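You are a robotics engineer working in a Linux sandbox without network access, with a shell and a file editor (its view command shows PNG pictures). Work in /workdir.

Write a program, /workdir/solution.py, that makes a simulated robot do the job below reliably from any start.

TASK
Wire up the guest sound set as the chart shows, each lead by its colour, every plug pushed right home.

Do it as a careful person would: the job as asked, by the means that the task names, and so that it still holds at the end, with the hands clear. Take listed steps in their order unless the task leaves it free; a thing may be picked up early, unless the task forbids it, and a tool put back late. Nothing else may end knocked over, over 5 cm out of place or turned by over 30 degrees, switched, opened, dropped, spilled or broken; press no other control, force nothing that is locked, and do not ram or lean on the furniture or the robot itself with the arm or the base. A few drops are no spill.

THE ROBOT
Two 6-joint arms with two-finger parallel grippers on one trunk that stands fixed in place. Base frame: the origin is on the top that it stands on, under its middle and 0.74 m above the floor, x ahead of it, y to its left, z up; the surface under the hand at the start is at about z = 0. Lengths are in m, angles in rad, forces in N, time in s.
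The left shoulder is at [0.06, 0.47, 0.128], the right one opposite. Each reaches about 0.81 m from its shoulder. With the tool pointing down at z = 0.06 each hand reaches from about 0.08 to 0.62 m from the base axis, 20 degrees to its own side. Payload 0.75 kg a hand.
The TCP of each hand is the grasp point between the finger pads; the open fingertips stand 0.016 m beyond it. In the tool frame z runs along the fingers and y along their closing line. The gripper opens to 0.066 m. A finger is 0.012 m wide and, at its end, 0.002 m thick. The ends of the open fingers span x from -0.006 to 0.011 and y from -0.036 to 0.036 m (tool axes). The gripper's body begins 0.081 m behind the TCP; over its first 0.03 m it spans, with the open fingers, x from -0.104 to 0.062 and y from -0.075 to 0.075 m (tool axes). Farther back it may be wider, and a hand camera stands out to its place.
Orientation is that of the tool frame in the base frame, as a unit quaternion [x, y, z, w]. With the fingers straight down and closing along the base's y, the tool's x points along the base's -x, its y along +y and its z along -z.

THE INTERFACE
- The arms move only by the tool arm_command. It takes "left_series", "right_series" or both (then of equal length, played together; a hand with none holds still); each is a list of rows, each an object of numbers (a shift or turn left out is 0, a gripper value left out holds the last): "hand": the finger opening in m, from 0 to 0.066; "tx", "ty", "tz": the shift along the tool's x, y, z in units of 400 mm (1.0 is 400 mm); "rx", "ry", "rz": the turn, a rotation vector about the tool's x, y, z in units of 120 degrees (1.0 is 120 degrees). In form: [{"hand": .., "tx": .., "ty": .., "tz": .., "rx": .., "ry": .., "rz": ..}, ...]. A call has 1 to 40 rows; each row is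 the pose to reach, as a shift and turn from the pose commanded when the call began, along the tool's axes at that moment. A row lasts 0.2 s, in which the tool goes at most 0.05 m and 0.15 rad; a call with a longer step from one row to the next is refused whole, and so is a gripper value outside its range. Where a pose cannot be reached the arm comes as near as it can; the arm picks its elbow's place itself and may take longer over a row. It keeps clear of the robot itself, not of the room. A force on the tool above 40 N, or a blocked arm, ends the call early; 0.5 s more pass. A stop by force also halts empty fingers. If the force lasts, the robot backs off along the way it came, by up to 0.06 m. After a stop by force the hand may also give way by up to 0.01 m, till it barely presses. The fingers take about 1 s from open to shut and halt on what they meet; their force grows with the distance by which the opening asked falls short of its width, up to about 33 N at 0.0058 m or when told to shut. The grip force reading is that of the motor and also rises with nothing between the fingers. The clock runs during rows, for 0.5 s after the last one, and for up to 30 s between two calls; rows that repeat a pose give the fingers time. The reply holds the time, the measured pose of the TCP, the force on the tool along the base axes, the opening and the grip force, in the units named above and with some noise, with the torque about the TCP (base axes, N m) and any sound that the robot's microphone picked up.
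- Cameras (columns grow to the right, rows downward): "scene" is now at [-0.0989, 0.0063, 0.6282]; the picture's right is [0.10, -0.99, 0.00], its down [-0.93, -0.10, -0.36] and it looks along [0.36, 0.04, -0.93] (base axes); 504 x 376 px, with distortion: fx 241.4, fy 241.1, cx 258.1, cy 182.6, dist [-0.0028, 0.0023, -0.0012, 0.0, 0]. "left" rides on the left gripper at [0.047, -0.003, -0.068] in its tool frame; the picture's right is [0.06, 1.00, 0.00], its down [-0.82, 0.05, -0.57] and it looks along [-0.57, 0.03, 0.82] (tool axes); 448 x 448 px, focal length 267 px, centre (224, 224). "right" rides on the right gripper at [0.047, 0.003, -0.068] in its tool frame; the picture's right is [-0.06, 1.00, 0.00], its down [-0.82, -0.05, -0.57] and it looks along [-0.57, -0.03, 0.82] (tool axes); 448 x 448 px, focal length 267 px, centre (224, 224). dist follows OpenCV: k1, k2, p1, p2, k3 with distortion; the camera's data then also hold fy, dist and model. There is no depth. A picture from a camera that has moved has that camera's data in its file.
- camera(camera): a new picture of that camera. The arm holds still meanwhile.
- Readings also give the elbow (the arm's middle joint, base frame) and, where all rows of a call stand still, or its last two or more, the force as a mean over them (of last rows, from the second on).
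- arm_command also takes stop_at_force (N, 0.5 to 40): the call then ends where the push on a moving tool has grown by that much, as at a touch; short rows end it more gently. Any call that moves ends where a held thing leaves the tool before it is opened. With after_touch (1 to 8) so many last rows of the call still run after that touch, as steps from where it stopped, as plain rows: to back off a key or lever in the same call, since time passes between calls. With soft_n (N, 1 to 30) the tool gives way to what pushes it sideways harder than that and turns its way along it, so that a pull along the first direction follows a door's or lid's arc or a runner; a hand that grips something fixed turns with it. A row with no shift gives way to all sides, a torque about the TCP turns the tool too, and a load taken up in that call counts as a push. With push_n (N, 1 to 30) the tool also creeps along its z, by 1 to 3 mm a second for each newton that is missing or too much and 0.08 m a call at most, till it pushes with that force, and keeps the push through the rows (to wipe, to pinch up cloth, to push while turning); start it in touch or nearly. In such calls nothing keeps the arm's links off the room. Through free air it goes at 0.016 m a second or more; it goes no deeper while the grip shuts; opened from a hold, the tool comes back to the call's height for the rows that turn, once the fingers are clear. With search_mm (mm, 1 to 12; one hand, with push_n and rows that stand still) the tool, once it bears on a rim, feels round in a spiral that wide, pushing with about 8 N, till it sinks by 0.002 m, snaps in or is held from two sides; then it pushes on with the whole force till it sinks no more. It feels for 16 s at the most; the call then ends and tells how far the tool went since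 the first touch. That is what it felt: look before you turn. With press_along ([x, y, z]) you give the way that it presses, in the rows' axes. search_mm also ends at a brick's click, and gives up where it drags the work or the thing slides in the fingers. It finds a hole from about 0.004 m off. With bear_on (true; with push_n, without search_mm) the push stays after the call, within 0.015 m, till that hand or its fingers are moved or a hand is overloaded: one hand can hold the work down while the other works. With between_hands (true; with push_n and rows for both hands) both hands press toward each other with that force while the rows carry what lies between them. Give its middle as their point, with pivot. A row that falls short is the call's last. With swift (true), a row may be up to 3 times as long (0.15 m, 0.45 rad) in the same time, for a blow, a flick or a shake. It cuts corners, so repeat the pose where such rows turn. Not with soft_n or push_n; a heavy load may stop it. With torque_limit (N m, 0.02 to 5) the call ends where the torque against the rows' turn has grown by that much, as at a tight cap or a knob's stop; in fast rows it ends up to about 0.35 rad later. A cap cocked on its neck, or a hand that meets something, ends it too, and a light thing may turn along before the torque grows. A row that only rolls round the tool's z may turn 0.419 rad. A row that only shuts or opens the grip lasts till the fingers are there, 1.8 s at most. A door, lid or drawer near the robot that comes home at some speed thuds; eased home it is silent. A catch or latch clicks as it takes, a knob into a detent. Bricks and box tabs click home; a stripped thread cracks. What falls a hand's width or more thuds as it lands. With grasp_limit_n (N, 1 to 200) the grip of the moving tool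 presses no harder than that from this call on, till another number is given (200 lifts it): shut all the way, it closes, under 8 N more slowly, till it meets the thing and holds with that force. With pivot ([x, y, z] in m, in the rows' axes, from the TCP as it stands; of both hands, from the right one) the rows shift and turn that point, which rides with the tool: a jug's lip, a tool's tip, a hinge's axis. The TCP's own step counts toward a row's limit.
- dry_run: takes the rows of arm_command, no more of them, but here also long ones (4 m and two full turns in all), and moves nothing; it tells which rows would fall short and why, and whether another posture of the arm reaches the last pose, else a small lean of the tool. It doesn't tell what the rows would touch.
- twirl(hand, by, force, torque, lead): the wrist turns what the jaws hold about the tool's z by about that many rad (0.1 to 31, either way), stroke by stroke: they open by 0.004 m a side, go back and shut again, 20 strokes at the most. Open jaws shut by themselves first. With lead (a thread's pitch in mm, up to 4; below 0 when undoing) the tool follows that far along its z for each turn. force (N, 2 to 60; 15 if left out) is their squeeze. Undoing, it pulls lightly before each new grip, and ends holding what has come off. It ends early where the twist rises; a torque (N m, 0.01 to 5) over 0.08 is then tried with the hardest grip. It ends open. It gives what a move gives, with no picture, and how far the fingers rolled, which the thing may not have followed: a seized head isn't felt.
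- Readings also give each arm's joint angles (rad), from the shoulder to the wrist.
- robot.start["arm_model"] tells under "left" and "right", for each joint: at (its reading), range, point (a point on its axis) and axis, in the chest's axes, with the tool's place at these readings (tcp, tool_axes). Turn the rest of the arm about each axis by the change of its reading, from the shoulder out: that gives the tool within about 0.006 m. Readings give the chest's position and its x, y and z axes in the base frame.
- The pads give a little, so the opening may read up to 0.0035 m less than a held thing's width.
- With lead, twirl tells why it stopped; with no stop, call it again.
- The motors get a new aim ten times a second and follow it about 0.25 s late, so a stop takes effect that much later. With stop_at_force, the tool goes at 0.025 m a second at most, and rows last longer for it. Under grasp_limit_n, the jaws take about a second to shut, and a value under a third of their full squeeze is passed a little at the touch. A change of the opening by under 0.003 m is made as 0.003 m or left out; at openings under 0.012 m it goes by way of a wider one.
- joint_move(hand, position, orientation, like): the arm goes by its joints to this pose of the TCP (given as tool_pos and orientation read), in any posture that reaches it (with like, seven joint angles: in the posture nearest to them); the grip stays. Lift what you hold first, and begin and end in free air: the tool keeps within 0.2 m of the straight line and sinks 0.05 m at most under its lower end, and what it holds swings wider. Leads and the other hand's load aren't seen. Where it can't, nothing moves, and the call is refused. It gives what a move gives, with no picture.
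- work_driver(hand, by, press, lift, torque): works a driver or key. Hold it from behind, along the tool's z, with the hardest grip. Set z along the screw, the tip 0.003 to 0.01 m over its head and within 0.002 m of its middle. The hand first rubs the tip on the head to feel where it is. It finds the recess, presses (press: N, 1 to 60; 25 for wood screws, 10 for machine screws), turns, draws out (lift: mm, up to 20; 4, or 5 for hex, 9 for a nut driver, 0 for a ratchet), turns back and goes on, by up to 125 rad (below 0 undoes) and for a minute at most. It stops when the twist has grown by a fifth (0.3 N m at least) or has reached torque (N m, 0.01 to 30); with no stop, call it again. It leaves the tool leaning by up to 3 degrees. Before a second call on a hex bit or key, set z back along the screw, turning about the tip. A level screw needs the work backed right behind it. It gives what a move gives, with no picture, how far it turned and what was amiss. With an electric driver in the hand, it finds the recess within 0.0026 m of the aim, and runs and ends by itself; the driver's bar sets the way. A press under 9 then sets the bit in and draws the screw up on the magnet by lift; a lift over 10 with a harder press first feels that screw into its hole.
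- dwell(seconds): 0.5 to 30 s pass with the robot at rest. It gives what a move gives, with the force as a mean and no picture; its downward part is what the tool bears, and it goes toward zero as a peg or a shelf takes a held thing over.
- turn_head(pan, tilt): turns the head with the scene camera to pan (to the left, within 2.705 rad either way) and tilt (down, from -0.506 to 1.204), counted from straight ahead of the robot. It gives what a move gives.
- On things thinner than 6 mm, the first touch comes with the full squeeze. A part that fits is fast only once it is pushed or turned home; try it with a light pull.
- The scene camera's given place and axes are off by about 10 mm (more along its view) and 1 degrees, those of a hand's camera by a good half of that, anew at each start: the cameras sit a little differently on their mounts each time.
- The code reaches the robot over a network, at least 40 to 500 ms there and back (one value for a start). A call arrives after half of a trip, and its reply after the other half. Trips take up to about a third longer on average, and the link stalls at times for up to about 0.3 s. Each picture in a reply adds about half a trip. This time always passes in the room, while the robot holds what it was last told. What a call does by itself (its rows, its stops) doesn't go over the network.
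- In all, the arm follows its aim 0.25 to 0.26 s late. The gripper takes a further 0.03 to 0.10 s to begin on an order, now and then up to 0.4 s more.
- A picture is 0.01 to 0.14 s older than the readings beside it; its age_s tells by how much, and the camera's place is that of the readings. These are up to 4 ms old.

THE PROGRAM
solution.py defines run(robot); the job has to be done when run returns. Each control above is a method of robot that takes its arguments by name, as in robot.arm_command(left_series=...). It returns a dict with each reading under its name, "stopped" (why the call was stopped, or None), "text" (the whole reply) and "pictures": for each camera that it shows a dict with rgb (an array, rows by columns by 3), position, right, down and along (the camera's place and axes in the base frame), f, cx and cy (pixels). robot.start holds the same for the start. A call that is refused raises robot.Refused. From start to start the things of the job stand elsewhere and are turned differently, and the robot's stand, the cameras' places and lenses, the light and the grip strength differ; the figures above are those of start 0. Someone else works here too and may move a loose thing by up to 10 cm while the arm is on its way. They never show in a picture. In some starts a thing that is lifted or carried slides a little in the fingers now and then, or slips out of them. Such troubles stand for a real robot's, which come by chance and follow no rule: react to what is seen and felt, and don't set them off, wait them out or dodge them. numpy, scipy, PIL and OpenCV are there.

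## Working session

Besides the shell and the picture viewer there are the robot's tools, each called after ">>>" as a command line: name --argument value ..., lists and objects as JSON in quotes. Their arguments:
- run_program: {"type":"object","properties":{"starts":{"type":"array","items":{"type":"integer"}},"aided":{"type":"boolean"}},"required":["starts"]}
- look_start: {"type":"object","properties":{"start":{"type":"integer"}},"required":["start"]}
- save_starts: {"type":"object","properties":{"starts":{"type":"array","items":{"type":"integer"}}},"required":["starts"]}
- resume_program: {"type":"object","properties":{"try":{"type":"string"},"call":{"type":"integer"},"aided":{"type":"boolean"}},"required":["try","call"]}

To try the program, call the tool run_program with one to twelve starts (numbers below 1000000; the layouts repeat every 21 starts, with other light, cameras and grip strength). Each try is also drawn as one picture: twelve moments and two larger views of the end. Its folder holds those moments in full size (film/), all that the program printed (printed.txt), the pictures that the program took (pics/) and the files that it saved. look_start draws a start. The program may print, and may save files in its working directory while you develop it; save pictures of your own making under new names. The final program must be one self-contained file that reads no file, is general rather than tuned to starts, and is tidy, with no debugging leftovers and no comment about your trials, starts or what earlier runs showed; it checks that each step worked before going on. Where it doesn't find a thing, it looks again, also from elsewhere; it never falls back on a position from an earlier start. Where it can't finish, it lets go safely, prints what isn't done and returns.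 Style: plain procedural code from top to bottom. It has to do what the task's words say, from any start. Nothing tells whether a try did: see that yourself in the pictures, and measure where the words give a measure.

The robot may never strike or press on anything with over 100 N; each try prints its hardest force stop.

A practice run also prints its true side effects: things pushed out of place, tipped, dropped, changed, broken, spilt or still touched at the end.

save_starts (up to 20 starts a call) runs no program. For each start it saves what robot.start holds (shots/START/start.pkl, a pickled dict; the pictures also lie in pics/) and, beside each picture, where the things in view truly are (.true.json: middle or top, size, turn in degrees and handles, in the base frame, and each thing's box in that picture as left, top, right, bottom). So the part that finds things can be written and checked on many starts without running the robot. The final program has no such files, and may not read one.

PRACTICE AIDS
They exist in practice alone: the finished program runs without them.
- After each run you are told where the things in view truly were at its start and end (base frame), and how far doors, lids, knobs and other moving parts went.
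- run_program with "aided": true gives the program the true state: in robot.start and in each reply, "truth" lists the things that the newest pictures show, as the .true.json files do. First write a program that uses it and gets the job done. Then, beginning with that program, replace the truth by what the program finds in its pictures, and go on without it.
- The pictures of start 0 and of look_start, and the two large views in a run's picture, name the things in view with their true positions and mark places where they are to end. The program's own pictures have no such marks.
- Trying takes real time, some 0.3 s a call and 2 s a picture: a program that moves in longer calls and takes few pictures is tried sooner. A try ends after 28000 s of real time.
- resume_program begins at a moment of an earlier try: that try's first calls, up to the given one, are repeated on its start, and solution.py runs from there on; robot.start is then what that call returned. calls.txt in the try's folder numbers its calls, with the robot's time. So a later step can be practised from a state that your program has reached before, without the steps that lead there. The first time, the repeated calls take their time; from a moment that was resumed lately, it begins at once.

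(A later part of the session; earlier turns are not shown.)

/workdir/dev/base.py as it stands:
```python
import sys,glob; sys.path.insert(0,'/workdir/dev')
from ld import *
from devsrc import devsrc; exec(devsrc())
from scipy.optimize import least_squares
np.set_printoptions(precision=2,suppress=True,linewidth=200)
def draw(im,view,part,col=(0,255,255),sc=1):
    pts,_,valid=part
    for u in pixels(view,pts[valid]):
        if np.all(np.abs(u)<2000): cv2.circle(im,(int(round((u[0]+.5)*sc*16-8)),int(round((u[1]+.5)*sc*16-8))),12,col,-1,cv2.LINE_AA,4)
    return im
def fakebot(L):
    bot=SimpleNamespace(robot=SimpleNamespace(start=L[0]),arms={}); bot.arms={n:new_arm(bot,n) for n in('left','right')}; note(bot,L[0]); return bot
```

```bash
cd /workdir; sed -n 1250,1650p solution.py
```

```text
def let_go(bot, arm):
    """Opens the fingers a little and draws them up off the plug."""
    set_grip(bot, arm, min(0.066, max(arm.gap, 0.012) + 0.009))
    arm.held = arm.job = None
    q = true_joints(bot, arm)
    for above in (backed_off(tool_pose(bot, arm), 0.022), swung_up(arm, q, 0.022)):
        if passable(bot, arm, q, [above], FINGER, -np.inf):
            move(bot, arm, [above], step=0.012)
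            return


def lift(bot, arm, pose, station, cords):
    """Lifts the plug off the table; from under a cord it is first drawn out lengthwise."""
    (p, R), kind = tool_pose(bot, arm), arm.job.kind
    ways, over = [[backed_off((p, R), 0.025)]], within(cords, -BARREL - RELIEF, kind.pin, 0.002)[:, 0]
    if len(over) > 8:
        length = over.min() - kind.pin - 0.015 if over.mean() > station else over.max() + BARREL + RELIEF + 0.01
        free = p + 0.002 * UP + length * level(heading_of(pose[1][:, 0])), R
        ways.insert(0, [(p + 0.002 * UP, R), free, backed_off(free, 0.025)])
    way = next((way for way in ways if passable(bot, arm, true_joints(bot, arm), way, arm_points(arm, arm.gap), 0.0)), ways[-1])
    if not move(bot, arm, way, step=0.012):
        raise Trouble("the %s plug did not come up" % arm.job.colour)


def cord_in_fingers(arm, view):
    """Whether a cord runs through the shut fingers above the plug; it then hides a part of a finger near its tip."""
    (eye, axes), plug, tips = arm.mount, np.zeros_like(view.hidden), np.zeros_like(view.hidden)
    cover(view, plug, (plug_corners(arm.held, arm.job.kind, 0.001) - eye) @ axes)
    half = np.array([0.012, arm.gap / 2 + 0.01, 0.016])
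    cover(view, tips, (corners((PAD - 0.01 * UP, np.eye(3)), -half, half) - eye) @ axes)
    fingers = cv2.erode(finger_mask(view, arm.mount, arm.gap, 0), np.ones((5, 5))) * tips * (1 - plug)
    return (fingers * any_colour(view) * (view.smooth.max(2) > 50)).sum() > 150


def set_down(bot, arm):
    """Lowers the held plug onto the table and lets go; returns its place there."""
    p, R = tool_pose(bot, arm)
    lowest = (np.vstack([plug_points(arm.job.kind) @ arm.held[1].T + arm.held[0], FINGER]) @ R.T)[:, 2].min()
    shift(bot, arm, UP * (0.001 - lowest - p[2]), step=0.01, stop_at_force=12.0)
    place = held_pose(bot, arm)[0]
    arm.job.laid.append(place)
    let_go(bot, arm)
    return place


def grab(bot, arm, job, pose):
    """Steers the fingers down round a lying plug, shuts them and lifts it; tells whether it is fit to be plugged in.

    Where the fingers catch a cord along with the plug, they let go again. A grasp counts as failed till the plug is up.
    """
    cords, grasp = np.zeros((0, 3)), None
    for height, slip in ((0.04, 0.004), (0.012, 0.002)):
        last, grasp = grasp, plan_grasp(bot, arm, job.kind, pose, cords, job.failed)
        goal = grasp_pose(pose, job.kind, grasp)
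        if last is None or last.turn != grasp.turn:
            if travel(bot, arm, [backed_off(goal, 0.04)], grasp.gap, 0.003) is None:
                raise Trouble("the %s hand has no free way to the %s plug" % (arm.name, job.colour))
        if last is not None:
            move(bot, arm, [backed_off(goal, by) for by in (0.03, height)], max(grasp.gap, 0.018))
        view = look(bot, arm)
        pose = fit_lying(view, job.colour, job.kind, pose, slip)
        if pose is None or pose[0][2] > 0.75 * SOCKET_HEIGHT:
            raise Trouble("no loose %s plug lies where one was seen" % job.colour)
        if last is None:
            cords = cords_round(bot, view, job, pose)
    if grasp.gap < 0.018:
        set_grip(bot, arm, grasp.gap)
    job.failed.append(grasp)
    settle(bot, arm, grasp_pose(pose, job.kind, grasp))
    close_on(bot, arm, job, pose, 200 if grasp.firm else 12)
    if arm.gap > (2 * job.kind.across[0] - 0.0001 if grasp.station > -BARREL else 0.0085) and len(job.failed) < 3:
        let_go(bot, arm)
        return False
    lift(bot, arm, pose, grasp.station, cords)
    view = look(bot, arm)
    if cord_in_fingers(arm, view) and len(job.failed) < 4:
        job.failed[-1] = SimpleNamespace(station=grasp.station, floor=SOCKET_HEIGHT)
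        set_down(bot, arm)
        return False
    job.failed.clear()
    if not grasp.firm:
        return False
    see_held(arm, view)
    if holds_well(arm):
        return True
    job.slack = min(0.003, job.slack + 0.001)
    return False


def clear_spots(bot, arm, kind, near):
    """Poses for a plug on the bare table, well off the boxes, the best first.

    A good one is bare and near, has not been tried, and leaves a plugged-in cord slack, should the fingers be in its loop.
    """
    view = bot.overview
    taken = np.maximum(any_colour(view), 0.05 * view.hidden)
    front = min(bot.state[box.slots][0] for box in bot.boxes.values())
    centres = table_grid((0.12, near[0][1] - 0.15), (front - 0.06, near[0][1] + 0.15), 0.003, 0.015).reshape(-1, 3)
    anchors = [socket_pose(bot, job.box, job.y)[0] for job in bot.jobs
               if job.inside and job.arm is arm and job.colour != arm.job.colour]
    tried = sum(np.exp(-((centres - place) ** 2).sum(1) / 0.06 ** 2) for place in arm.job.laid)
    zone, spots = block((-0.045, -0.022, 0.0), (kind.pin, 0.022, 0.0), 0.003), []
    for heading in np.radians([0, -45, -90]) * arm.side:
        uv = world_pixels(view, centres[:, None] + zone @ turn(UP * heading).T)
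        span = sum(np.linalg.norm(centres - BARREL * level(heading) - anchor, axis=1) for anchor in anchors)
        cost = (30 * np.where(in_picture(view, uv), sample(taken, uv), 0.05).mean(1)
                + 8 * np.linalg.norm(centres - near[0], axis=1) + 0.4 * abs(wrap(heading - heading_of(near[1][:, 0])))
                + tried + 50 * np.maximum(0, span - SLACK_CORD))
        spots += [(price, centre, heading) for price, centre in zip(cost, centres)]
    spots.sort(key=lambda spot: spot[0])
    return [(centre * [1, 1, 0] + kind.across[1] * UP, turn(UP * heading)) for _, centre, heading in spots[:150]]


def put_down(bot, arm, near=None):
    """Lays the held plug on a bare part of the table, near a pose or its own, and lets go; returns its place there."""
    kind, points = arm.job.kind, hand_points(0.035)

    def over(spot):
        p, R = tool_for(spot, arm.held)
        heading = heading_of(R[:, 1]) - np.pi / 2
        tilt = np.arcsin(R[:, 2] @ level(heading))
        kept = np.clip(tilt, -0.2, 0.45)
        return p + (0.012 + 0.04 * abs(tilt - kept)) * UP, tool_axes(heading, kept)

    goals = (goal for goal in map(over, clear_spots(bot, arm, kind, near or held_pose(bot, arm)))
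             if all(fits(bot, arm, backed_off(goal, by), points, 0.012) for by in (0.0, 0.025)))
    travel(bot, arm, goals, None, 0.004)
    return set_down(bot, arm)


def clear_way(bot, arm, job):
    """Moves outward a loose plug of another lead that lies before the socket, where this lead's cord would come down on it.

    It is tried once for each socket. Tells whether there was such a plug.
    """
    p = socket_pose(bot, job.box, job.y)[0]
    others = [other for other in bot.jobs if other.arm is arm and other.colour != job.colour and not other.inside]
    if job.cleared or not others:
        return False
    job.cleared, other = True, others[0]
    for score, pose in find_plugs(bot, bot.overview, other.colour, other.kind, p[:2] - [0.15, 0.03], p[:2] + [0.0, 0.03]):
        if score > 0.85 and np.all(np.abs(middle_of(pose) - p) < [0.15, 0.035, 0.05]):
            grab(bot, arm, other, pose)
            if arm.held is not None:
                put_down(bot, arm, (p + [-0.17, 0.09 * arm.side, -p[2]], pose[1]))
            return True
    return False


def take(bot, arm, job):
    """Ends with a plug of the job's lead held well; one that cannot be taken so is first moved to a better place.

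    It keeps to the end of the lead that it has begun with, lest the cord come to lie in loops. A cord that is moved
    may draw a small box along, so such boxes are measured anew.
    """
    near = job.laid[-1] if job.laid else socket_pose(bot, job.box, job.y)[0] + [0.4, 0.0, 0.0]
    for k in range(6):
        for other in bot.jobs:
            if other.inside and other.arm is arm and len(other.box.sockets) == 1 and (k or other.colour == job.colour):
                survey(bot, arm, other.box)
        pose = seek(bot, arm, job, near)
        if clear_way(bot, arm, job):
            continue
        if grab(bot, arm, job, pose):
            return
        near = pose[0] if arm.held is None else put_down(bot, arm)
    raise Trouble("the %s plug cannot be taken squarely" % job.colour)


# ---------------------------------------------------------------- plugging in

def held_tip(arm):
    return arm.held[0] + arm.job.kind.pin * arm.held[1][:, 0]


def tool_at(bot, arm, job, depth):
    """The tool's pose that puts the held plug's tip this deep into its socket. A very small turn is not worth making."""
    (p, R), axes = socket_pose(bot, job.box, job.y), tool_pose(bot, arm)[1]
    wanted = R @ turn([job.roll, 0.0, 0.0]) @ arm.held[1].T
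    axes = axes if np.linalg.norm(turn_of(wanted @ axes.T)) < 0.014 else wanted
    return p + depth * R[:, 0] - axes @ held_tip(arm), axes


def tip_of(bot, arm, job):
    """Where the held plug's tip is in its socket's frame."""
    (p, R), (socket, axes) = tool_pose(bot, arm), socket_pose(bot, job.box, job.y)
    return axes.T @ (p + R @ held_tip(arm) - socket)


def cord_on_pin(arm, view):
    """Whether a cord hangs across the held plug's pin, where it would be pinched. Very dark pixels have no sure colour."""
    kind, (eye, axes), barrel = arm.job.kind, arm.mount, np.zeros_like(view.hidden)
    t, R = axes.T @ (arm.held[0] - eye), axes.T @ arm.held[1]
    cover(view, barrel, plug_corners((t, R), kind, 0.0003))
    ridge = pixels(view, t + kind.hole[1] * R[:, 2] + np.arange(0.0, kind.pin, 0.001)[None, :, None] * R[:, 0])
    bare = (sample(barrel, ridge) < 0.01) & (sample(view.smooth, ridge).max(2) > 35)
    return sample(any_colour(view), ridge)[bare].sum() > 1.3


def watch(bot, arm, job):
    """Measures plug and socket in one picture."""
    view = look(bot, arm)
    see_held(arm, view)
    if cord_on_pin(arm, view):
        raise Trouble("a cord hangs on the %s plug's pin" % job.colour)
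    if not see_box(bot, arm, view, job.box):
        loosen(bot, job.box.slots, [0.01, 0.01, 0.05])
        if not see_box(bot, arm, view, job.box, 30000):
            raise Trouble("the %s is not where it was" % job.box.name)


def bring(bot, arm, job):
    """Carries the plug to just before its socket; rolls it about its axis if the arm needs the room or the reach."""
    points, rolls = hand_points(arm.gap + 0.009), (0,) if job.kind.flat else (0, 8, -8, 16, -16, 24, -24)
    for bend, job.roll in product((ELBOW_BEND, 0.0), np.radians(rolls)):
        home = tool_at(bot, arm, job, job.kind.pin)
        if fits(bot, arm, home, points, 0.002) and posture(arm, home)[2] > bend:
            if travel(bot, arm, [tool_at(bot, arm, job, -0.025)], None, 0.004) is not None:
                break
    else:
        raise Trouble("the %s plug has no free way to the %s" % (job.colour, job.box.name))
    watch(bot, arm, job)
    if not is_seated(bot, job.box):
        raise Trouble("the %s has been moved" % job.box.name)


def step_to(bot, arm, job, depth):
    move(bot, arm, [tool_at(bot, arm, job, depth)], step=0.012)


def steer(bot, arm, job):
    """Brings the tip onto the socket's mouth. It always goes forward, since joints that turn back land less exactly."""
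    for k in range(12):
        if not holds_well(arm, 0.0012):
            raise Trouble("the %s plug has slid in the fingers" % job.colour)
        depth = tip_of(bot, arm, job)[0]
        if depth > -0.0015:
            step_to(bot, arm, job, -0.014)
            depth = tip_of(bot, arm, job)[0]
        step_to(bot, arm, job, depth + max(0.0012, -0.5 * depth - 0.0005))
        watch(bot, arm, job)
        tip = tip_of(bot, arm, job)
        if tip[0] > -0.006 and np.hypot(*tip[1:]) < 0.0007 + 0.00015 * k:
            return
    raise Trouble("the %s plug does not come onto its socket" % job.colour)


def push_in(bot, arm, job, most, mouth):
    """Pushes the held plug along its socket's axis; tells whether it snapped home."""
    way = socket_pose(bot, job.box, job.y)[1][:, 0]
    far = job.kind.pin + min(0.005, -0.01 - pad_on_plug(arm)[0])
    return thrust(bot, arm, tool_at(bot, arm, job, 0.0), held_tip(arm), way, 0.0025, far, most, mouth)


def insert(bot, arm, job):
    """Plugs the held plug in, as far as the grip on its barrel can push it, and lets go."""
    bring(bot, arm, job)
    for _ in range(4):
        steer(bot, arm, job)
        for _ in range(3):
            job.inside = True
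            if push_in(bot, arm, job, 24, MOUTH):
                return let_go(bot, arm)
            view = look(bot, arm)
            see_held(arm, view)
            see_box(bot, arm, view, job.box)
            depth = tip_of(bot, arm, job)[0]
            job.inside = depth > MOUTH
            if not job.inside or not holds_well(arm):
                break
        if depth > 0.5 * job.kind.pin:
            return let_go(bot, arm)
        step_to(bot, arm, job, -0.012)
        job.inside = False
        watch(bot, arm, job)
    raise Trouble("the %s plug does not enter the %s" % (job.colour, job.box.name))


def look_closer(bot, arm, job):
    """Corrects the place of a plug in its socket across the line of sight; its distance does not show well enough."""
    view = look(bot, arm)
    see_box(bot, arm, view, job.box)
    near = view.R.T @ (job.pose[0] - view.p), view.R.T @ job.pose[1]
    seen, share = fit_plug(view, job.colour, job.kind, near, np.array([0.02, 0.03, 0.03, 0.003, 0.002, 0.002]), view.hidden)
    if share < 0.6:
        raise Trouble("the %s plug is not under the fingers" % job.colour)
    miss, sight = middle_of(seen) - middle_of(near), unit(middle_of(seen))
    job.pose = job.pose[0] + view.R @ (miss - (miss @ sight) * sight), job.pose[1]


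def behind_barrel(pose, axes):
    """The tool's pose, with these axes, that has the fingers astride a plug's strain relief."""
    return pose[0] - (BARREL + RELIEF) * pose[1][:, 0] + 0.0065 * axes[:, 2] - axes @ PAD, axes


def shove(bot, arm, job):
    """Pushes home a plug that stands out: shut on the strain relief, the fingers bear on the barrel's back."""
    way = socket_pose(bot, job.box, job.y)[1][:, 0]
    goals = [behind_barrel(job.pose, tool_axes(heading_of(way), *angles)) for angles in leanings((20, 26), (0, 8, 16, 24))]
    ends = (backed_off(goal, 0.015) for goal in goals if posture(arm, (goal[0] + job.out * way, goal[1])) is not None)
    above = travel(bot, arm, ends, 0.02, 0.002)
    if above is None:
        raise Trouble("the %s hand has no free way to the %s" % (arm.name, job.box.name))
    look_closer(bot, arm, job)
    settle(bot, arm, behind_barrel(job.pose, above[1]))
    close_on(bot, arm, job, job.pose)
    job.roll = turn_of(socket_pose(bot, job.box, job.y)[1].T @ held_pose(bot, arm)[1])[0]
    push_in(bot, arm, job, 30, -np.inf)
    job.shoves += 1
    let_go(bot, arm)


def inspect(bot, arm, job):
    """Looks at a socket and notes whether its plug is in it, and how far that still stands out."""
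    view = survey(bot, arm, job.box, job.y)
    p, R = socket_pose(bot, job.box, job.y)
    for out, spread in ((0.002, [0.02, 0.02, 0.02, 0.004, 0.0005, 0.0003]),
                        (job.kind.pin / 2, [0.05, 0.06, 0.05, 0.3 * job.kind.pin, 0.001, 0.001])):
        near = view.R.T @ (p - out * R[:, 0] - view.p), view.R.T @ R
        (t, axes), share = fit_plug(view, job.colour, job.kind, near, np.array(spread), view.hidden)
        if share > 0.85:
            break
    job.pose = view.p + view.R @ t, view.R @ axes
    job.inside, job.out = share > 0.6, (p - job.pose[0]) @ R[:, 0]
    job.home = job.inside and job.out < job.kind.home + 0.0003 * min(2, job.shoves)


# ---------------------------------------------------------------- the job

def connect(bot, job):
    """Does whatever one socket still needs, and ends with a look at it."""
    arm = job.arm
    for other in bot.arms.values():
        if other is not arm:
            park(bot, other)
    if arm.mount is None:
        calibrate_hand(bot, arm)
    inspect(bot, arm, job)
    if not is_seated(bot, job.box):
        seat(bot, arm, job.box)
        inspect(bot, arm, job)
    if not job.inside:
        take(bot, arm, job)
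        insert(bot, arm, job)
        inspect(bot, arm, job)
    if job.inside and not job.home:
        shove(bot, arm, job)
        inspect(bot, arm, job)
        if job.inside and not job.home:
            # The arm on the socket's own side can push harder.
            job.arm = bot.arms["left" if job.pose[0][1] > 0 else "right"]


def recover(bot, arm):
    """Frees a hand after a failed step: a plug that is partly in stays there, any other is laid on the table."""
    arm.aim = arm.q + np.clip(arm.aim - arm.q, -arm.band, arm.band)
    holding = arm.held is not None and arm.gap > EMPTY_GAP and not arm.job.inside
    if not (holding and attempt(bot, put_down, arm)):
        attempt(bot, let_go, arm)


def attempt(bot, step, *arguments):
    """Runs a step and tells whether it went through."""
    try:
        step(bot, *arguments)
    except (Trouble, bot.robot.Refused) as trouble:
        bot.trouble = str(trouble)
        return False
    return True


def run(robot):
    bot = new_bot(robot)
    for _ in range(3):
        if attempt(bot, prepare):
            break
        for arm in bot.arms.values():
            recover(bot, arm)
    # The rounds go on till one finds every plug home without having pushed anything.
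    for _ in range(5):
        bot.pushed = False
        for job in bot.jobs:
            for _ in range(3):
                if not attempt(bot, connect, job):
                    recover(bot, job.arm)
                elif job.home:
                    break
        if not bot.pushed and all(job.home for job in bot.jobs):
            break
    for arm in bot.arms.values():
        if not attempt(bot, park, arm):
            recover(bot, arm)
            attempt(bot, park, arm)
    if not bot.jobs:
        print("Not done: nothing is wired, since %s." % bot.trouble)
    for job in bot.jobs:
        if not job.home:
            print("Not done: the %s plug is not home in the %s's %s socket." % (job.colour, job.box.name, job.label))
```

>>> run_program --starts '[992000,992001,992002,992003,992004,992005,992006,992007,992008,992010,992017,992020]'

```text
start 992000: the program ran to its end; ended at 586 s after 447 calls; force stops 0; side effects: none; picture: runs/068_start992000/film.png
truly, at the start (base frame, m): yellow lead middle [0.225, 0.239, 0.003]; yellow plug middle [0.256, 0.098, 0.006], turned -159.0 degrees; yellow plug middle [0.295, 0.113, 0.006], turned -159.0 degrees; red lead middle [0.349, 0.284, 0.003]; red plug middle [0.361, 0.135, 0.007], turned -173.0 degrees; red plug middle [0.403, 0.14, 0.007], turned -173.0 degrees; blue lead middle [0.319, -0.12, 0.003]; blue plug middle [0.331, 0.032, 0.007], turned -13.0 degrees; blue plug middle [0.372, 0.022, 0.007], turned -12.0 degrees; purple lead middle [0.237, -0.194, 0.003]; purple plug middle [0.232, -0.052, 0.006], turned -6.0 degrees; purple plug middle [0.273, -0.057, 0.006], turned -6.0 degrees; headphone amp middle [0.469, -0.127, 0.037], turned -81.0 degrees; audio interface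 middle [0.48, 0.06, 0.039], turned -90.0 degrees; field recorder middle [0.471, -0.261, 0.031], turned -90.0 degrees; mic preamp middle [0.448, 0.25, 0.037], turned -99.0 degrees
truly, at the end (base frame, m): yellow lead middle [0.289, 0.256, 0.013]; yellow plug middle [0.418, 0.145, 0.03], turned -90.0 degrees; yellow plug middle [0.418, 0.382, 0.03], turned -90.0 degrees; red lead middle [0.289, 0.185, 0.014]; red plug middle [0.426, 0.09, 0.03], turned -90.0 degrees; red plug middle [0.426, 0.247, 0.03], turned -90.0 degrees; blue lead middle [0.281, -0.045, 0.013]; blue plug middle [0.426, 0.03, 0.03], turned -90.0 degrees; blue plug middle [0.426, -0.124, 0.03], turned -90.0 degrees; purple lead middle [0.289, -0.145, 0.012]; purple plug middle [0.415, -0.025, 0.029], turned -90.0 degrees; purple plug middle [0.415, -0.261, 0.03], turned -90.0 degrees; jingle player middle [0.481, 0.382, 0.032], turned -90.0 degrees; field recorder middle [0.481, -0.261, 0.031], turned -90.0 degrees; mic preamp middle [0.481, 0.247, 0.037], turned -90.0 degrees; headphone amp middle [0.481, -0.124, 0.037], turned -90.0 degrees

start 992001: the program ran to its end; ended at 615 s after 468 calls; force stops 0; side effects: none; picture: runs/068_start992001/film.png
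truly, at the start (base frame, m): yellow lead middle [0.091, 0.227, 0.003]; yellow plug middle [0.088, 0.083, 0.006], turned -173.0 degrees; yellow plug middle [0.13, 0.089, 0.006], turned -173.0 degrees; red lead middle [0.233, 0.299, 0.003]; red plug middle [0.223, 0.147, 0.007], turned -176.0 degrees; red plug middle [0.265, 0.15, 0.007], turned -176.0 degrees; blue lead middle [0.189, -0.112, 0.003]; blue plug middle [0.175, 0.03, 0.007], turned -13.0 degrees; blue plug middle [0.22, 0.043, 0.007], turned -4.0 degrees; purple lead middle [0.077, -0.186, 0.003]; purple plug middle [0.133, -0.051, 0.006], turned -28.0 degrees; purple plug middle [0.178, -0.092, 0.006], turned -31.0 degrees; headphone amp middle [0.372, -0.141, 0.037], turned -99.0 degrees; audio interface middle [0.38, 0.06, 0.039], turned -90.0 degrees; wiring chart middle [0.543, 0.049, 0.139], turned -89.0 degrees; field recorder middle [0.38, -0.265, 0.031], turned -90.0 degrees
truly, at the end (base frame, m): yellow lead middle [0.191, 0.264, 0.012]; yellow plug middle [0.318, 0.145, 0.03], turned -90.0 degrees; yellow plug middle [0.318, 0.395, 0.03], turned -90.0 degrees; red lead middle [0.191, 0.194, 0.014]; red plug middle [0.326, 0.09, 0.03], turned -90.0 degrees; red plug middle [0.326, 0.259, 0.03], turned -90.0 degrees; blue lead middle [0.182, -0.059, 0.013]; blue plug middle [0.326, 0.03, 0.03], turned -90.0 degrees; blue plug middle [0.326, -0.146, 0.03], turned -90.0 degrees; purple lead middle [0.19, -0.147, 0.012]; purple plug middle [0.315, -0.025, 0.03], turned -90.0 degrees; purple plug middle [0.315, -0.265, 0.03], turned -90.0 degrees; jingle player middle [0.381, 0.395, 0.032], turned -90.0 degrees; field recorder middle [0.381, -0.265, 0.031], turned -90.0 degrees; mic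 preamp middle [0.381, 0.259, 0.037], turned -90.0 degrees; headphone amp middle [0.381, -0.146, 0.037], turned -90.0 degrees

start 992002: the program ran to its end; ended at 631 s after 483 calls; force stops 0; side effects: none; picture: runs/068_start992002/film.png
truly, at the start (base frame, m): yellow lead middle [0.099, 0.192, 0.003]; yellow plug middle [0.097, 0.048, 0.006], turned -172.0 degrees; yellow plug middle [0.139, 0.054, 0.006], turned -172.0 degrees; red lead middle [0.219, 0.258, 0.003]; red plug middle [0.219, 0.106, 0.007], turned -172.0 degrees; red plug middle [0.26, 0.112, 0.007], turned -172.0 degrees; blue lead middle [0.297, -0.187, 0.041]; blue plug middle [0.254, -0.06, 0.007], turned -5.0 degrees; blue plug middle [0.297, -0.064, 0.007], turned -5.0 degrees; purple lead middle [0.211, -0.165, 0.003]; purple plug middle [0.131, -0.049, 0.006], turned 26.0 degrees; purple plug middle [0.169, -0.03, 0.006], turned 26.0 degrees; mic preamp middle [0.37, 0.199, 0.037], turned -90.0 degrees; headphone amp middle [0.34, -0.186, 0.037], turned -99.0 degrees; audio interface middle [0.38, 0.01, 0.039], turned -90.0 degrees; jingle player middle [0.36, 0.337, 0.032], turned -95.0 degrees
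truly, at the end (base frame, m): yellow lead middle [0.19, 0.209, 0.012]; yellow plug middle [0.318, 0.095, 0.03], turned -90.0 degrees; yellow plug middle [0.318, 0.336, 0.03], turned -90.0 degrees; red lead middle [0.19, 0.141, 0.014]; red plug middle [0.326, 0.04, 0.03], turned -90.0 degrees; red plug middle [0.326, 0.199, 0.03], turned -90.0 degrees; blue lead middle [0.2, -0.144, 0.023]; blue plug middle [0.326, -0.02, 0.03], turned -90.0 degrees; blue plug middle [0.326, -0.188, 0.03], turned -90.0 degrees; purple lead middle [0.193, -0.207, 0.013]; purple plug middle [0.315, -0.075, 0.03], turned -90.0 degrees; purple plug middle [0.315, -0.335, 0.03], turned -90.0 degrees; field recorder middle [0.381, -0.335, 0.031], turned -90.0 degrees; jingle player middle [0.381, 0.336, 0.032], turned -90.0 degrees; mic preamp middle [0.381, 0.199, 0.037], turned -90.0 degrees; headphone amp middle [0.381, -0.188, 0.037], turned -90.0 degrees

start 992003: the program ran to its end; ended at 650 s after 452 calls; force stops 0; side effects: none; picture: runs/068_start992003/film.png
truly, at the start (base frame, m): yellow lead middle [0.256, 0.185, 0.003]; yellow plug middle [0.226, 0.042, 0.006], turned 177.0 degrees; yellow plug middle [0.268, 0.043, 0.006], turned 177.0 degrees; red lead middle [0.29, 0.29, 0.004]; red plug middle [0.265, 0.141, 0.007], turned 176.0 degrees; red plug middle [0.306, 0.139, 0.007], turned 177.0 degrees; blue lead middle [0.312, -0.188, 0.003]; blue plug middle [0.254, -0.049, 0.007], turned 16.0 degrees; blue plug middle [0.294, -0.036, 0.007], turned 17.0 degrees; purple lead middle [0.188, -0.185, 0.003]; purple plug middle [0.149, -0.049, 0.006], turned 8.0 degrees; purple plug middle [0.191, -0.044, 0.006], turned 8.0 degrees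; mic preamp middle [0.43, 0.205, 0.037], turned -90.0 degrees; jingle player middle [0.404, 0.336, 0.032], turned -90.0 degrees; audio interface middle [0.401, 0.015, 0.039], turned -80.0 degrees; headphone amp middle [0.425, -0.184, 0.037], turned -93.0 degrees
truly, at the end (base frame, m): yellow lead middle [0.24, 0.216, 0.014]; yellow plug middle [0.368, 0.105, 0.03], turned -90.0 degrees; yellow plug middle [0.368, 0.335, 0.03], turned -90.0 degrees; red lead middle [0.247, 0.175, 0.012]; red plug middle [0.376, 0.05, 0.03], turned -90.0 degrees; red plug middle [0.376, 0.205, 0.03], turned -90.0 degrees; blue lead middle [0.242, -0.118, 0.014]; blue plug middle [0.376, -0.01, 0.03], turned -90.0 degrees; blue plug middle [0.376, -0.185, 0.03], turned -90.0 degrees; purple lead middle [0.242, -0.186, 0.012]; purple plug middle [0.365, -0.065, 0.03], turned -90.0 degrees; purple plug middle [0.366, -0.319, 0.03], turned -90.0 degrees; jingle player middle [0.431, 0.335, 0.032], turned -90.0 degrees; field recorder middle [0.431, -0.319, 0.031], turned -90.0 degrees; mic preamp middle [0.431, 0.205, 0.037], turned -90.0 degrees; headphone amp middle [0.431, -0.185, 0.037], turned -90.0 degrees

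start 992004: the program ran to its end; ended at 696 s after 489 calls; force stops 0; side effects: none; picture: runs/068_start992004/film.png
truly, at the start (base frame, m): yellow lead middle [0.228, 0.192, 0.003]; yellow plug middle [0.199, 0.064, 0.006], turned 154.0 degrees; yellow plug middle [0.236, 0.046, 0.006], turned 154.0 degrees; red lead middle [0.256, 0.329, 0.003]; red plug middle [0.253, 0.182, 0.007], turned 178.0 degrees; red plug middle [0.295, 0.181, 0.007], turned 178.0 degrees; blue lead middle [0.232, -0.186, 0.003]; blue plug middle [0.217, -0.035, 0.007], turned -2.0 degrees; blue plug middle [0.259, -0.037, 0.007], turned -2.0 degrees; purple lead middle [0.144, -0.119, 0.003]; purple plug middle [0.108, 0.018, 0.006], turned 6.0 degrees; purple plug middle [0.15, 0.022, 0.006], turned 6.0 degrees; mic preamp middle [0.355, 0.309, 0.037], turned -81.0 degrees; jingle player middle [0.38, 0.435, 0.032], turned -90.0 degrees; audio interface middle [0.38, 0.11, 0.039], turned -90.0 degrees; field recorder middle [0.361, -0.2, 0.031], turned -91.0 degrees
truly, at the end (base frame, m): yellow lead middle [0.192, 0.302, 0.012]; yellow plug middle [0.318, 0.195, 0.03], turned -90.0 degrees; yellow plug middle [0.317, 0.435, 0.03], turned -90.0 degrees; red lead middle [0.183, 0.214, 0.014]; red plug middle [0.326, 0.14, 0.03], turned -90.0 degrees; red plug middle [0.326, 0.31, 0.03], turned -90.0 degrees; blue lead middle [0.181, 0.001, 0.013]; blue plug middle [0.326, 0.08, 0.03], turned -90.0 degrees; blue plug middle [0.326, -0.077, 0.03], turned -90.0 degrees; purple lead middle [0.188, -0.088, 0.013]; purple plug middle [0.315, 0.025, 0.03], turned -90.0 degrees; purple plug middle [0.315, -0.199, 0.03], turned -91.0 degrees; jingle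 player middle [0.381, 0.435, 0.032], turned -90.0 degrees; mic preamp middle [0.381, 0.31, 0.037], turned -90.0 degrees; field recorder middle [0.381, -0.199, 0.031], turned -90.0 degrees; audio interface middle [0.381, 0.11, 0.039], turned -90.0 degrees

start 992005: the program ran to its end; ended at 855 s after 484 calls; force stops 0; side effects: none; picture: runs/068_start992005/film.png
truly, at the start (base frame, m): yellow lead middle [0.142, 0.188, 0.003]; yellow plug middle [0.189, 0.052, 0.006], turned -152.0 degrees; yellow plug middle [0.226, 0.071, 0.006], turned -152.0 degrees; red lead middle [0.345, 0.276, 0.003]; red plug middle [0.325, 0.126, 0.007], turned -180.0 degrees; red plug middle [0.367, 0.126, 0.007], turned -180.0 degrees; blue lead middle [0.314, -0.194, 0.003]; blue plug middle [0.352, -0.047, 0.007], turned -22.0 degrees; blue plug middle [0.391, -0.063, 0.007], turned -22.0 degrees; purple lead middle [0.192, -0.251, 0.003]; purple plug middle [0.232, -0.115, 0.006], turned -25.0 degrees; purple plug middle [0.27, -0.133, 0.006], turned -25.0 degrees; headphone amp middle [0.467, -0.172, 0.037], turned -90.0 degrees; mic preamp middle [0.464, 0.209, 0.037], turned -84.0 degrees; audio interface middle [0.48, 0.01, 0.039], turned -90.0 degrees; field recorder middle [0.458, -0.311, 0.031], turned -106.0 degrees
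truly, at the end (base frame, m): yellow lead middle [0.292, 0.225, 0.014]; yellow plug middle [0.418, 0.095, 0.03], turned -90.0 degrees; yellow plug middle [0.418, 0.353, 0.03], turned -90.0 degrees; red lead middle [0.282, 0.127, 0.012]; red plug middle [0.426, 0.04, 0.03], turned -90.0 degrees; red plug middle [0.426, 0.21, 0.03], turned -90.0 degrees; blue lead middle [0.281, -0.095, 0.013]; blue plug middle [0.426, -0.02, 0.03], turned -90.0 degrees; blue plug middle [0.426, -0.171, 0.03], turned -90.0 degrees; purple lead middle [0.29, -0.198, 0.013]; purple plug middle [0.415, -0.075, 0.03], turned -90.0 degrees; purple plug middle [0.415, -0.321, 0.03], turned -92.0 degrees; jingle player middle [0.481, 0.354, 0.032], turned -90.0 degrees; field recorder middle [0.481, -0.322, 0.031], turned -90.0 degrees; mic preamp middle [0.481, 0.21, 0.037], turned -90.0 degrees; headphone amp middle [0.481, -0.171, 0.037], turned -90.0 degrees

start 992006: the program ran to its end; ended at 760 s after 463 calls; force stops 0; side effects: none; picture: runs/068_start992006/film.png
truly, at the start (base frame, m): yellow lead middle [0.18, 0.202, 0.003]; yellow plug middle [0.174, 0.058, 0.006], turned -174.0 degrees; yellow plug middle [0.216, 0.063, 0.006], turned -174.0 degrees; red lead middle [0.309, 0.282, 0.003]; red plug middle [0.263, 0.137, 0.007], turned 171.0 degrees; red plug middle [0.304, 0.13, 0.007], turned 171.0 degrees; blue lead middle [0.308, -0.255, 0.003]; blue plug middle [0.271, -0.117, 0.007], turned 22.0 degrees; blue plug middle [0.31, -0.101, 0.007], turned 22.0 degrees; purple lead middle [0.162, -0.183, 0.003]; purple plug middle [0.152, -0.042, 0.006], turned -4.0 degrees; purple plug middle [0.194, -0.045, 0.006], turned -4.0 degrees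; headphone amp middle [0.423, -0.184, 0.037], turned -87.0 degrees; mic preamp middle [0.402, 0.198, 0.037], turned -85.0 degrees; field recorder middle [0.383, -0.314, 0.031], turned -95.0 degrees; audio interface middle [0.424, 0.003, 0.039], turned -92.0 degrees
truly, at the end (base frame, m): yellow lead middle [0.242, 0.215, 0.012]; yellow plug middle [0.368, 0.087, 0.03], turned -90.0 degrees; yellow plug middle [0.368, 0.342, 0.03], turned -90.0 degrees; red lead middle [0.232, 0.115, 0.013]; red plug middle [0.376, 0.032, 0.03], turned -90.0 degrees; red plug middle [0.376, 0.198, 0.03], turned -90.0 degrees; blue lead middle [0.242, -0.121, 0.014]; blue plug middle [0.376, -0.028, 0.03], turned -90.0 degrees; blue plug middle [0.376, -0.183, 0.03], turned -90.0 degrees; purple lead middle [0.239, -0.192, 0.012]; purple plug middle [0.365, -0.083, 0.03], turned -90.0 degrees; purple plug middle [0.366, -0.316, 0.03], turned -90.0 degrees; jingle player middle [0.431, 0.342, 0.032], turned -90.0 degrees; field recorder middle [0.431, -0.316, 0.031], turned -90.0 degrees; mic preamp middle [0.431, 0.199, 0.037], turned -90.0 degrees; headphone amp middle [0.431, -0.183, 0.037], turned -90.0 degrees

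start 992007: the program ran to its end; ended at 632 s after 497 calls; force stops 0; side effects: none; picture: runs/068_start992007/film.png
truly, at the start (base frame, m): yellow lead middle [0.204, 0.333, 0.003]; yellow plug middle [0.177, 0.191, 0.006], turned 178.0 degrees; yellow plug middle [0.219, 0.19, 0.006], turned 175.0 degrees; red lead middle [0.249, 0.237, 0.004]; red plug middle [0.275, 0.088, 0.007], turned -163.0 degrees; red plug middle [0.314, 0.101, 0.007], turned -157.0 degrees; blue lead middle [0.29, -0.211, 0.003]; blue plug middle [0.291, -0.059, 0.007], turned -8.0 degrees; blue plug middle [0.333, -0.065, 0.007], turned -8.0 degrees; purple lead middle [0.124, -0.144, 0.003]; purple plug middle [0.139, -0.003, 0.006], turned -15.0 degrees; purple plug middle [0.179, -0.014, 0.006], turned -14.0 degrees; headphone amp middle [0.428, -0.134, 0.037], turned -92.0 degrees; mic preamp middle [0.386, 0.25, 0.037], turned -97.0 degrees; audio interface middle [0.418, 0.06, 0.039], turned -90.0 degrees; field recorder middle [0.402, -0.277, 0.031], turned -98.0 degrees
truly, at the end (base frame, m): yellow lead middle [0.244, 0.268, 0.015]; yellow plug middle [0.368, 0.145, 0.03], turned -90.0 degrees; yellow plug middle [0.368, 0.407, 0.03], turned -89.0 degrees; red lead middle [0.249, 0.219, 0.013]; red plug middle [0.376, 0.09, 0.03], turned -90.0 degrees; red plug middle [0.376, 0.249, 0.03], turned -90.0 degrees; blue lead middle [0.232, -0.056, 0.012]; blue plug middle [0.376, 0.03, 0.03], turned -90.0 degrees; blue plug middle [0.376, -0.135, 0.03], turned -90.0 degrees; purple lead middle [0.242, -0.154, 0.014]; purple plug middle [0.366, -0.025, 0.03], turned -90.0 degrees; purple plug middle [0.366, -0.28, 0.03], turned -90.0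 degrees; jingle player middle [0.431, 0.407, 0.032], turned -90.0 degrees; field recorder middle [0.431, -0.28, 0.031], turned -90.0 degrees; mic preamp middle [0.431, 0.249, 0.037], turned -90.0 degrees; headphone amp middle [0.431, -0.135, 0.037], turned -90.0 degrees

start 992008: the program ran to its end; ended at 589 s after 444 calls; force stops 0; side effects: none; picture: runs/068_start992008/film.png
truly, at the start (base frame, m): yellow lead middle [0.128, 0.184, 0.003]; yellow plug middle [0.078, 0.049, 0.006], turned 168.0 degrees; yellow plug middle [0.119, 0.04, 0.006], turned 168.0 degrees; red lead middle [0.231, 0.249, 0.003]; red plug middle [0.223, 0.098, 0.007], turned -175.0 degrees; red plug middle [0.265, 0.101, 0.007], turned -175.0 degrees; blue lead middle [0.241, -0.229, 0.003]; blue plug middle [0.209, -0.08, 0.007], turned 4.0 degrees; blue plug middle [0.251, -0.077, 0.007], turned 4.0 degrees; purple lead middle [0.108, -0.174, 0.003]; purple plug middle [0.128, -0.034, 0.006], turned -16.0 degrees; purple plug middle [0.168, -0.046, 0.006], turned -16.0 degrees; headphone amp middle [0.356, -0.185, 0.037], turned -92.0 degrees; audio interface middle [0.348, 0.017, 0.039], turned -87.0 degrees; wiring chart middle [0.538, -0.003, 0.139], turned -90.0 degrees; mic preamp middle [0.38, 0.205, 0.037], turned -90.0 degrees
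truly, at the end (base frame, m): yellow lead middle [0.188, 0.219, 0.014]; yellow plug middle [0.318, 0.101, 0.03], turned -90.0 degrees; yellow plug middle [0.317, 0.335, 0.03], turned -90.0 degrees; red lead middle [0.181, 0.128, 0.012]; red plug middle [0.326, 0.046, 0.03], turned -90.0 degrees; red plug middle [0.326, 0.205, 0.03], turned -90.0 degrees; blue lead middle [0.191, -0.12, 0.014]; blue plug middle [0.326, -0.014, 0.03], turned -90.0 degrees; blue plug middle [0.326, -0.185, 0.03], turned -90.0 degrees; purple lead middle [0.19, -0.186, 0.012]; purple plug middle [0.315, -0.069, 0.029], turned -90.0 degrees; purple plug middle [0.316, -0.315, 0.03], turned -90.0 degrees; jingle player middle [0.38, 0.335, 0.032], turned -90.0 degrees; field recorder middle [0.381, -0.315, 0.031], turned -90.0 degrees; mic preamp middle [0.381, 0.205, 0.037], turned -90.0 degrees; headphone amp middle [0.381, -0.185, 0.037], turned -90.0 degrees

start 992010: the program ran to its end; ended at 821 s after 461 calls; force stops 0; side effects: none; picture: runs/068_start992010/film.png
truly, at the start (base frame, m): yellow lead middle [0.129, 0.25, 0.003]; yellow plug middle [0.134, 0.106, 0.006], turned -170.0 degrees; yellow plug middle [0.175, 0.113, 0.006], turned -170.0 degrees; red lead middle [0.231, 0.188, 0.003]; red plug middle [0.248, 0.038, 0.007], turned -166.0 degrees; red plug middle [0.288, 0.048, 0.007], turned -165.0 degrees; blue lead middle [0.217, -0.299, 0.003]; blue plug middle [0.23, -0.148, 0.007], turned -13.0 degrees; blue plug middle [0.272, -0.157, 0.007], turned -13.0 degrees; purple lead middle [0.107, -0.198, 0.003]; purple plug middle [0.096, -0.057, 0.006], turned -4.0 degrees; purple plug middle [0.138, -0.061, 0.006], turned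 -4.0 degrees; mic preamp middle [0.322, 0.21, 0.037], turned -88.0 degrees; audio interface middle [0.379, 0.014, 0.039], turned -90.0 degrees; jingle player middle [0.366, 0.334, 0.032], turned -85.0 degrees; headphone amp middle [0.359, -0.178, 0.037], turned -99.0 degrees
truly, at the end (base frame, m): yellow lead middle [0.189, 0.219, 0.012]; yellow plug middle [0.318, 0.099, 0.03], turned -90.0 degrees; yellow plug middle [0.317, 0.335, 0.03], turned -90.0 degrees; red lead middle [0.181, 0.125, 0.013]; red plug middle [0.326, 0.044, 0.03], turned -90.0 degrees; red plug middle [0.326, 0.207, 0.03], turned -90.0 degrees; blue lead middle [0.19, -0.121, 0.014]; blue plug middle [0.326, -0.016, 0.03], turned -90.0 degrees; blue plug middle [0.324, -0.182, 0.03], turned -90.0 degrees; purple lead middle [0.191, -0.19, 0.012]; purple plug middle [0.315, -0.071, 0.03], turned -90.0 degrees; purple plug middle [0.315, -0.325, 0.03], turned -92.0 degrees; jingle player middle [0.381, 0.335, 0.032], turned -90.0 degrees; field recorder middle [0.381, -0.326, 0.031], turned -90.0 degrees; mic preamp middle [0.381, 0.207, 0.037], turned -90.0 degrees; headphone amp middle [0.379, -0.182, 0.037], turned -90.0 degrees

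start 992017: the program ran to its end; ended at 791 s after 517 calls; force stops 0; side effects: none; picture: runs/068_start992017/film.png
truly, at the start (base frame, m): yellow lead middle [0.19, 0.209, 0.004]; yellow plug middle [0.102, 0.095, 0.006], turned 150.0 degrees; yellow plug middle [0.138, 0.075, 0.006], turned 152.0 degrees; red lead middle [0.253, 0.261, 0.004]; red plug middle [0.232, 0.115, 0.007], turned 175.0 degrees; red plug middle [0.27, 0.107, 0.007], turned -180.0 degrees; blue lead middle [0.211, -0.218, 0.003]; blue plug middle [0.21, -0.067, 0.007], turned -8.0 degrees; blue plug middle [0.252, -0.072, 0.007], turned -7.0 degrees; purple lead middle [0.14, -0.178, 0.003]; purple plug middle [0.095, -0.044, 0.006], turned 10.0 degrees; purple plug middle [0.136, -0.037, 0.006], turned 10.0 degrees; mic preamp middle [0.358, 0.21, 0.037], turned -97.0 degrees; headphone amp middle [0.376, -0.173, 0.037], turned -89.0 degrees; audio interface middle [0.355, 0.018, 0.039], turned -84.0 degrees; wiring chart middle [0.542, 0.01, 0.139], turned -90.0 degrees
truly, at the end (base frame, m): yellow lead middle [0.212, 0.232, 0.022]; yellow plug middle [0.318, 0.106, 0.03], turned -91.0 degrees; yellow plug middle [0.318, 0.334, 0.03], turned -89.0 degrees; red lead middle [0.233, 0.2, 0.019]; red plug middle [0.326, 0.051, 0.03], turned -90.0 degrees; red plug middle [0.326, 0.206, 0.03], turned -90.0 degrees; blue lead middle [0.19, -0.113, 0.014]; blue plug middle [0.326, -0.01, 0.03], turned -90.0 degrees; blue plug middle [0.326, -0.173, 0.03], turned -90.0 degrees; purple lead middle [0.189, -0.176, 0.013]; purple plug middle [0.315, -0.065, 0.031], turned -89.0 degrees; purple plug middle [0.315, -0.3, 0.03], turned -90.0 degrees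; jingle player middle [0.381, 0.335, 0.032], turned -90.0 degrees; field recorder middle [0.381, -0.3, 0.031], turned -90.0 degrees; mic preamp middle [0.381, 0.207, 0.037], turned -90.0 degrees; headphone amp middle [0.381, -0.173, 0.037], turned -90.0 degrees

start 992020: the program ran to its end; ended at 653 s after 456 calls; force stops 0; side effects: none; picture: runs/068_start992020/film.png
truly, at the start (base frame, m): yellow lead middle [0.226, 0.295, 0.003]; yellow plug middle [0.145, 0.176, 0.006], turned 155.0 degrees; yellow plug middle [0.183, 0.158, 0.006], turned 155.0 degrees; red lead middle [0.288, 0.298, 0.035]; red plug middle [0.233, 0.164, 0.007], turned 171.0 degrees; red plug middle [0.275, 0.158, 0.007], turned 171.0 degrees; blue lead middle [0.17, -0.26, 0.003]; blue plug middle [0.238, -0.124, 0.007], turned -35.0 degrees; blue plug middle [0.273, -0.148, 0.007], turned -35.0 degrees; purple lead middle [0.084, -0.223, 0.003]; purple plug middle [0.103, -0.083, 0.006], turned -16.0 degrees; purple plug middle [0.143, -0.094, 0.006], turned -16.0 degrees; mic preamp middle [0.368, 0.203, 0.037], turned -95.0 degrees; headphone amp middle [0.368, -0.179, 0.037], turned -91.0 degrees; audio interface middle [0.38, 0.01, 0.039], turned -90.0 degrees; jingle player middle [0.343, 0.333, 0.032], turned -84.0 degrees
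truly, at the end (base frame, m): yellow lead middle [0.189, 0.214, 0.014]; yellow plug middle [0.318, 0.095, 0.03], turned -90.0 degrees; yellow plug middle [0.318, 0.334, 0.03], turned -89.0 degrees; red lead middle [0.215, 0.186, 0.018]; red plug middle [0.326, 0.04, 0.03], turned -90.0 degrees; red plug middle [0.326, 0.202, 0.03], turned -90.0 degrees; blue lead middle [0.181, -0.102, 0.014]; blue plug middle [0.326, -0.02, 0.03], turned -90.0 degrees; blue plug middle [0.326, -0.179, 0.03], turned -90.0 degrees; purple lead middle [0.19, -0.197, 0.012]; purple plug middle [0.315, -0.075, 0.029], turned -89.0 degrees; purple plug middle [0.315, -0.315, 0.03], turned -91.0 degrees; jingle player middle [0.381, 0.334, 0.032], turned -90.0 degrees; field recorder middle [0.381, -0.315, 0.031], turned -90.0 degrees; mic preamp middle [0.381, 0.201, 0.037], turned -90.0 degrees; headphone amp middle [0.381, -0.179, 0.037], turned -90.0 degrees
```

```bash
cd /workdir; for d in runs/068_*; do echo "== $d $(wc -l < $d/calls.txt)"; cat $d/printed.txt; done; ls runs/068_start992000
```

```text
== runs/068_start992000 447
== runs/068_start992001 468
== runs/068_start992002 483
== runs/068_start992003 452
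== runs/068_start992004 489
== runs/068_start992005 484
== runs/068_start992006 463
== runs/068_start992007 497
== runs/068_start992008 444
== runs/068_start992010 461
== runs/068_start992017 517
== runs/068_start992020 456
calls.txt
film
film.png
pics
printed.txt
solution.py
```

```bash
cd /workdir; cat dev/show.py; echo ----; sed -n 1,40p dev/replay.py; echo ----; cat dev/story.sh; ls runs/068_start992004/pics | wc -l; ls runs/068_start992004/pics | tail -24; cat runs/068_start992004/pics/$(ls runs/068_start992004/pics | grep json | tail -1); tail -12 runs/068_start992004/calls.txt
```

```text
# usage: show.py run cols scale [crop x0 y0 x1 y1 (upright)] -- indices/tags
exec(open('/workdir/dev/base.py').read())
run,cols,sc=sys.argv[1],int(sys.argv[2]),float(sys.argv[3]); rest=sys.argv[4:]; crop=None
if rest and rest[0]=='crop': crop=list(map(int,rest[1:5])); rest=rest[5:]
L=[r for r in load(run) if r.get('pictures') and r['call']=='camera']
if not rest: print([(r['n'],r.get('tag','')) for r in L]); sys.exit()
want=[]
for a in rest:
    if '-' in a and a.replace('-','').isdigit(): lo,hi=map(int,a.split('-')); want+=[r for r in L if lo<=r['n']<=hi]
    elif a.isdigit(): want+=[r for r in L if r['n']==int(a)]
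    else: want+=[r for r in L if r.get('tag','').startswith(a)]
ims=[]
for r in want:
    (cam,c),=r['pictures'].items(); v=make_view(c); im=cv2.resize(np.clip(255*(bgr(c)/255)**.8,0,255).astype('u1'),None,fx=sc,fy=sc,interpolation=cv2.INTER_CUBIC if sc>1 else cv2.INTER_AREA)
    V=r.get('view',{})
    if 'report' in V:
        for p,col in zip(V['report'][4],[(0,255,255),(0,0,255),(0,255,0)]): draw(im,v,p,col,sc)
    if 'plug_report' in V: draw(im,v,V['plug_report'][4][0],(255,255,0),sc)
    if cam!='scene':
        im=up(im)
        if crop: im=im[int(crop[1]*sc):int(crop[3]*sc),int(crop[0]*sc):int(crop[2]*sc)].copy()
    ims.append(label(im,'%d %s'%(r['n'],r.get('tag',''))))
sheet(ims,cols)
----
# replay.py run call... : feeds a run's log to the program that made it and saves the bot's state as it stood after these calls
import sys,os,copy,pickle; sys.path.insert(0,'/workdir/dev')
from ld import load
run=sys.argv[1]; want=set(map(int,sys.argv[2:])); L=load(run); os.makedirs('/tmp/rp',exist_ok=True); os.chdir('/tmp/rp')
G={}; exec(open(f'/workdir/runs/{run}/solution.py').read(),G)
nb=G['new_bot']; B=[]
G['new_bot']=lambda r:(B.append(nb(r)),B[0])[1]; G['dump']=lambda:0
class R:
    Refused=Exception; start=L[0]; n=0
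    def __getattr__(s,name):
        def f(**k):
            if s.n in want:
                b=B[0]; r=b.robot; b.robot=None; pickle.dump(b,open(f'/workdir/runs/{run}/bot{s.n}.pkl','wb')); b.robot=r
            if s.n>=max(want): os._exit(0)
            s.n+=1; assert L[s.n]['call']==name,(s.n,name); return L[s.n]
        return f
G['run'](R())
----
#!/bin/bash
cd /workdir; for d in runs/$1_*; do echo == $d $(head -c 200 $d/printed.txt) puts $(grep -c PUT $d/dbg.txt) pinch $(grep -c PINCH $d/dbg.txt) thrustF $(grep -c "THRUST F" $d/dbg.txt); grep -E "TROUBLE|SHOVE|STOP|NO ROUTE|REFUSED|CRASH|THREAD|leant" $d/dbg.txt | cut -c1-110 | grep -v "hand on something" | head -8; done
238
491_right.json
491_right.png
493_right.json
493_right.png
507_right.json
507_right.png
518_right.json
518_right.png
521_left.json
521_left.png
523_left.json
523_left.png
526_left.json
526_left.png
528_left.json
528_left.png
531_right.json
531_right.png
533_right.json
533_right.png
535_right.json
535_right.png
537_right.json
537_right.png
{"position": [0.2268, 0.0258, 0.1548], "right": [0.0686, 0.9971, -0.0343], "down": [0.7178, -0.0255, 0.6958], "along": [0.6929, -0.0723, -0.7174], "f": 267.2, "cx": 224.0, "cy": 224.0, "age_s": 0.026}478 674.3 s arm_command
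479 674.5 s camera
480 678.3 s arm_command
481 681.6 s arm_command
482 681.8 s camera
483 684.5 s arm_command
484 684.7 s camera
485 687.5 s arm_command
486 687.7 s camera
487 690.0 s arm_command
488 690.2 s camera
489 695.5 s arm_command
```

```bash
cd /workdir; mkdir -p view; cat > dev/last8.py <<'EOF'
import sys,glob,cv2,numpy as np
rows=[]
for run in sys.argv[1:]:
    fs=sorted(glob.glob(f'runs/{run}/pics/*.png'),key=lambda f:int(f.split('/')[-1].split('_')[0]))[-8:]
    ims=[]
    for f in fs:
        im=cv2.imread(f)[::-1,::-1]
        im=np.clip(255*(im/255.)**.75,0,255).astype('u1')
        ims.append(cv2.resize(im[150:370,134:314],(198,242),interpolation=cv2.INTER_CUBIC))
    r=np.hstack(ims).copy(); cv2.putText(r,run[-6:],(2,14),0,0.5,(0,255,255),1); rows.append(r)
cv2.imwrite('view/m.png',np.vstack(rows))
EOF
python3 dev/last8.py 068_start992004 068_start992010 068_start992017 068_start992020
```

```text
(no output)
```

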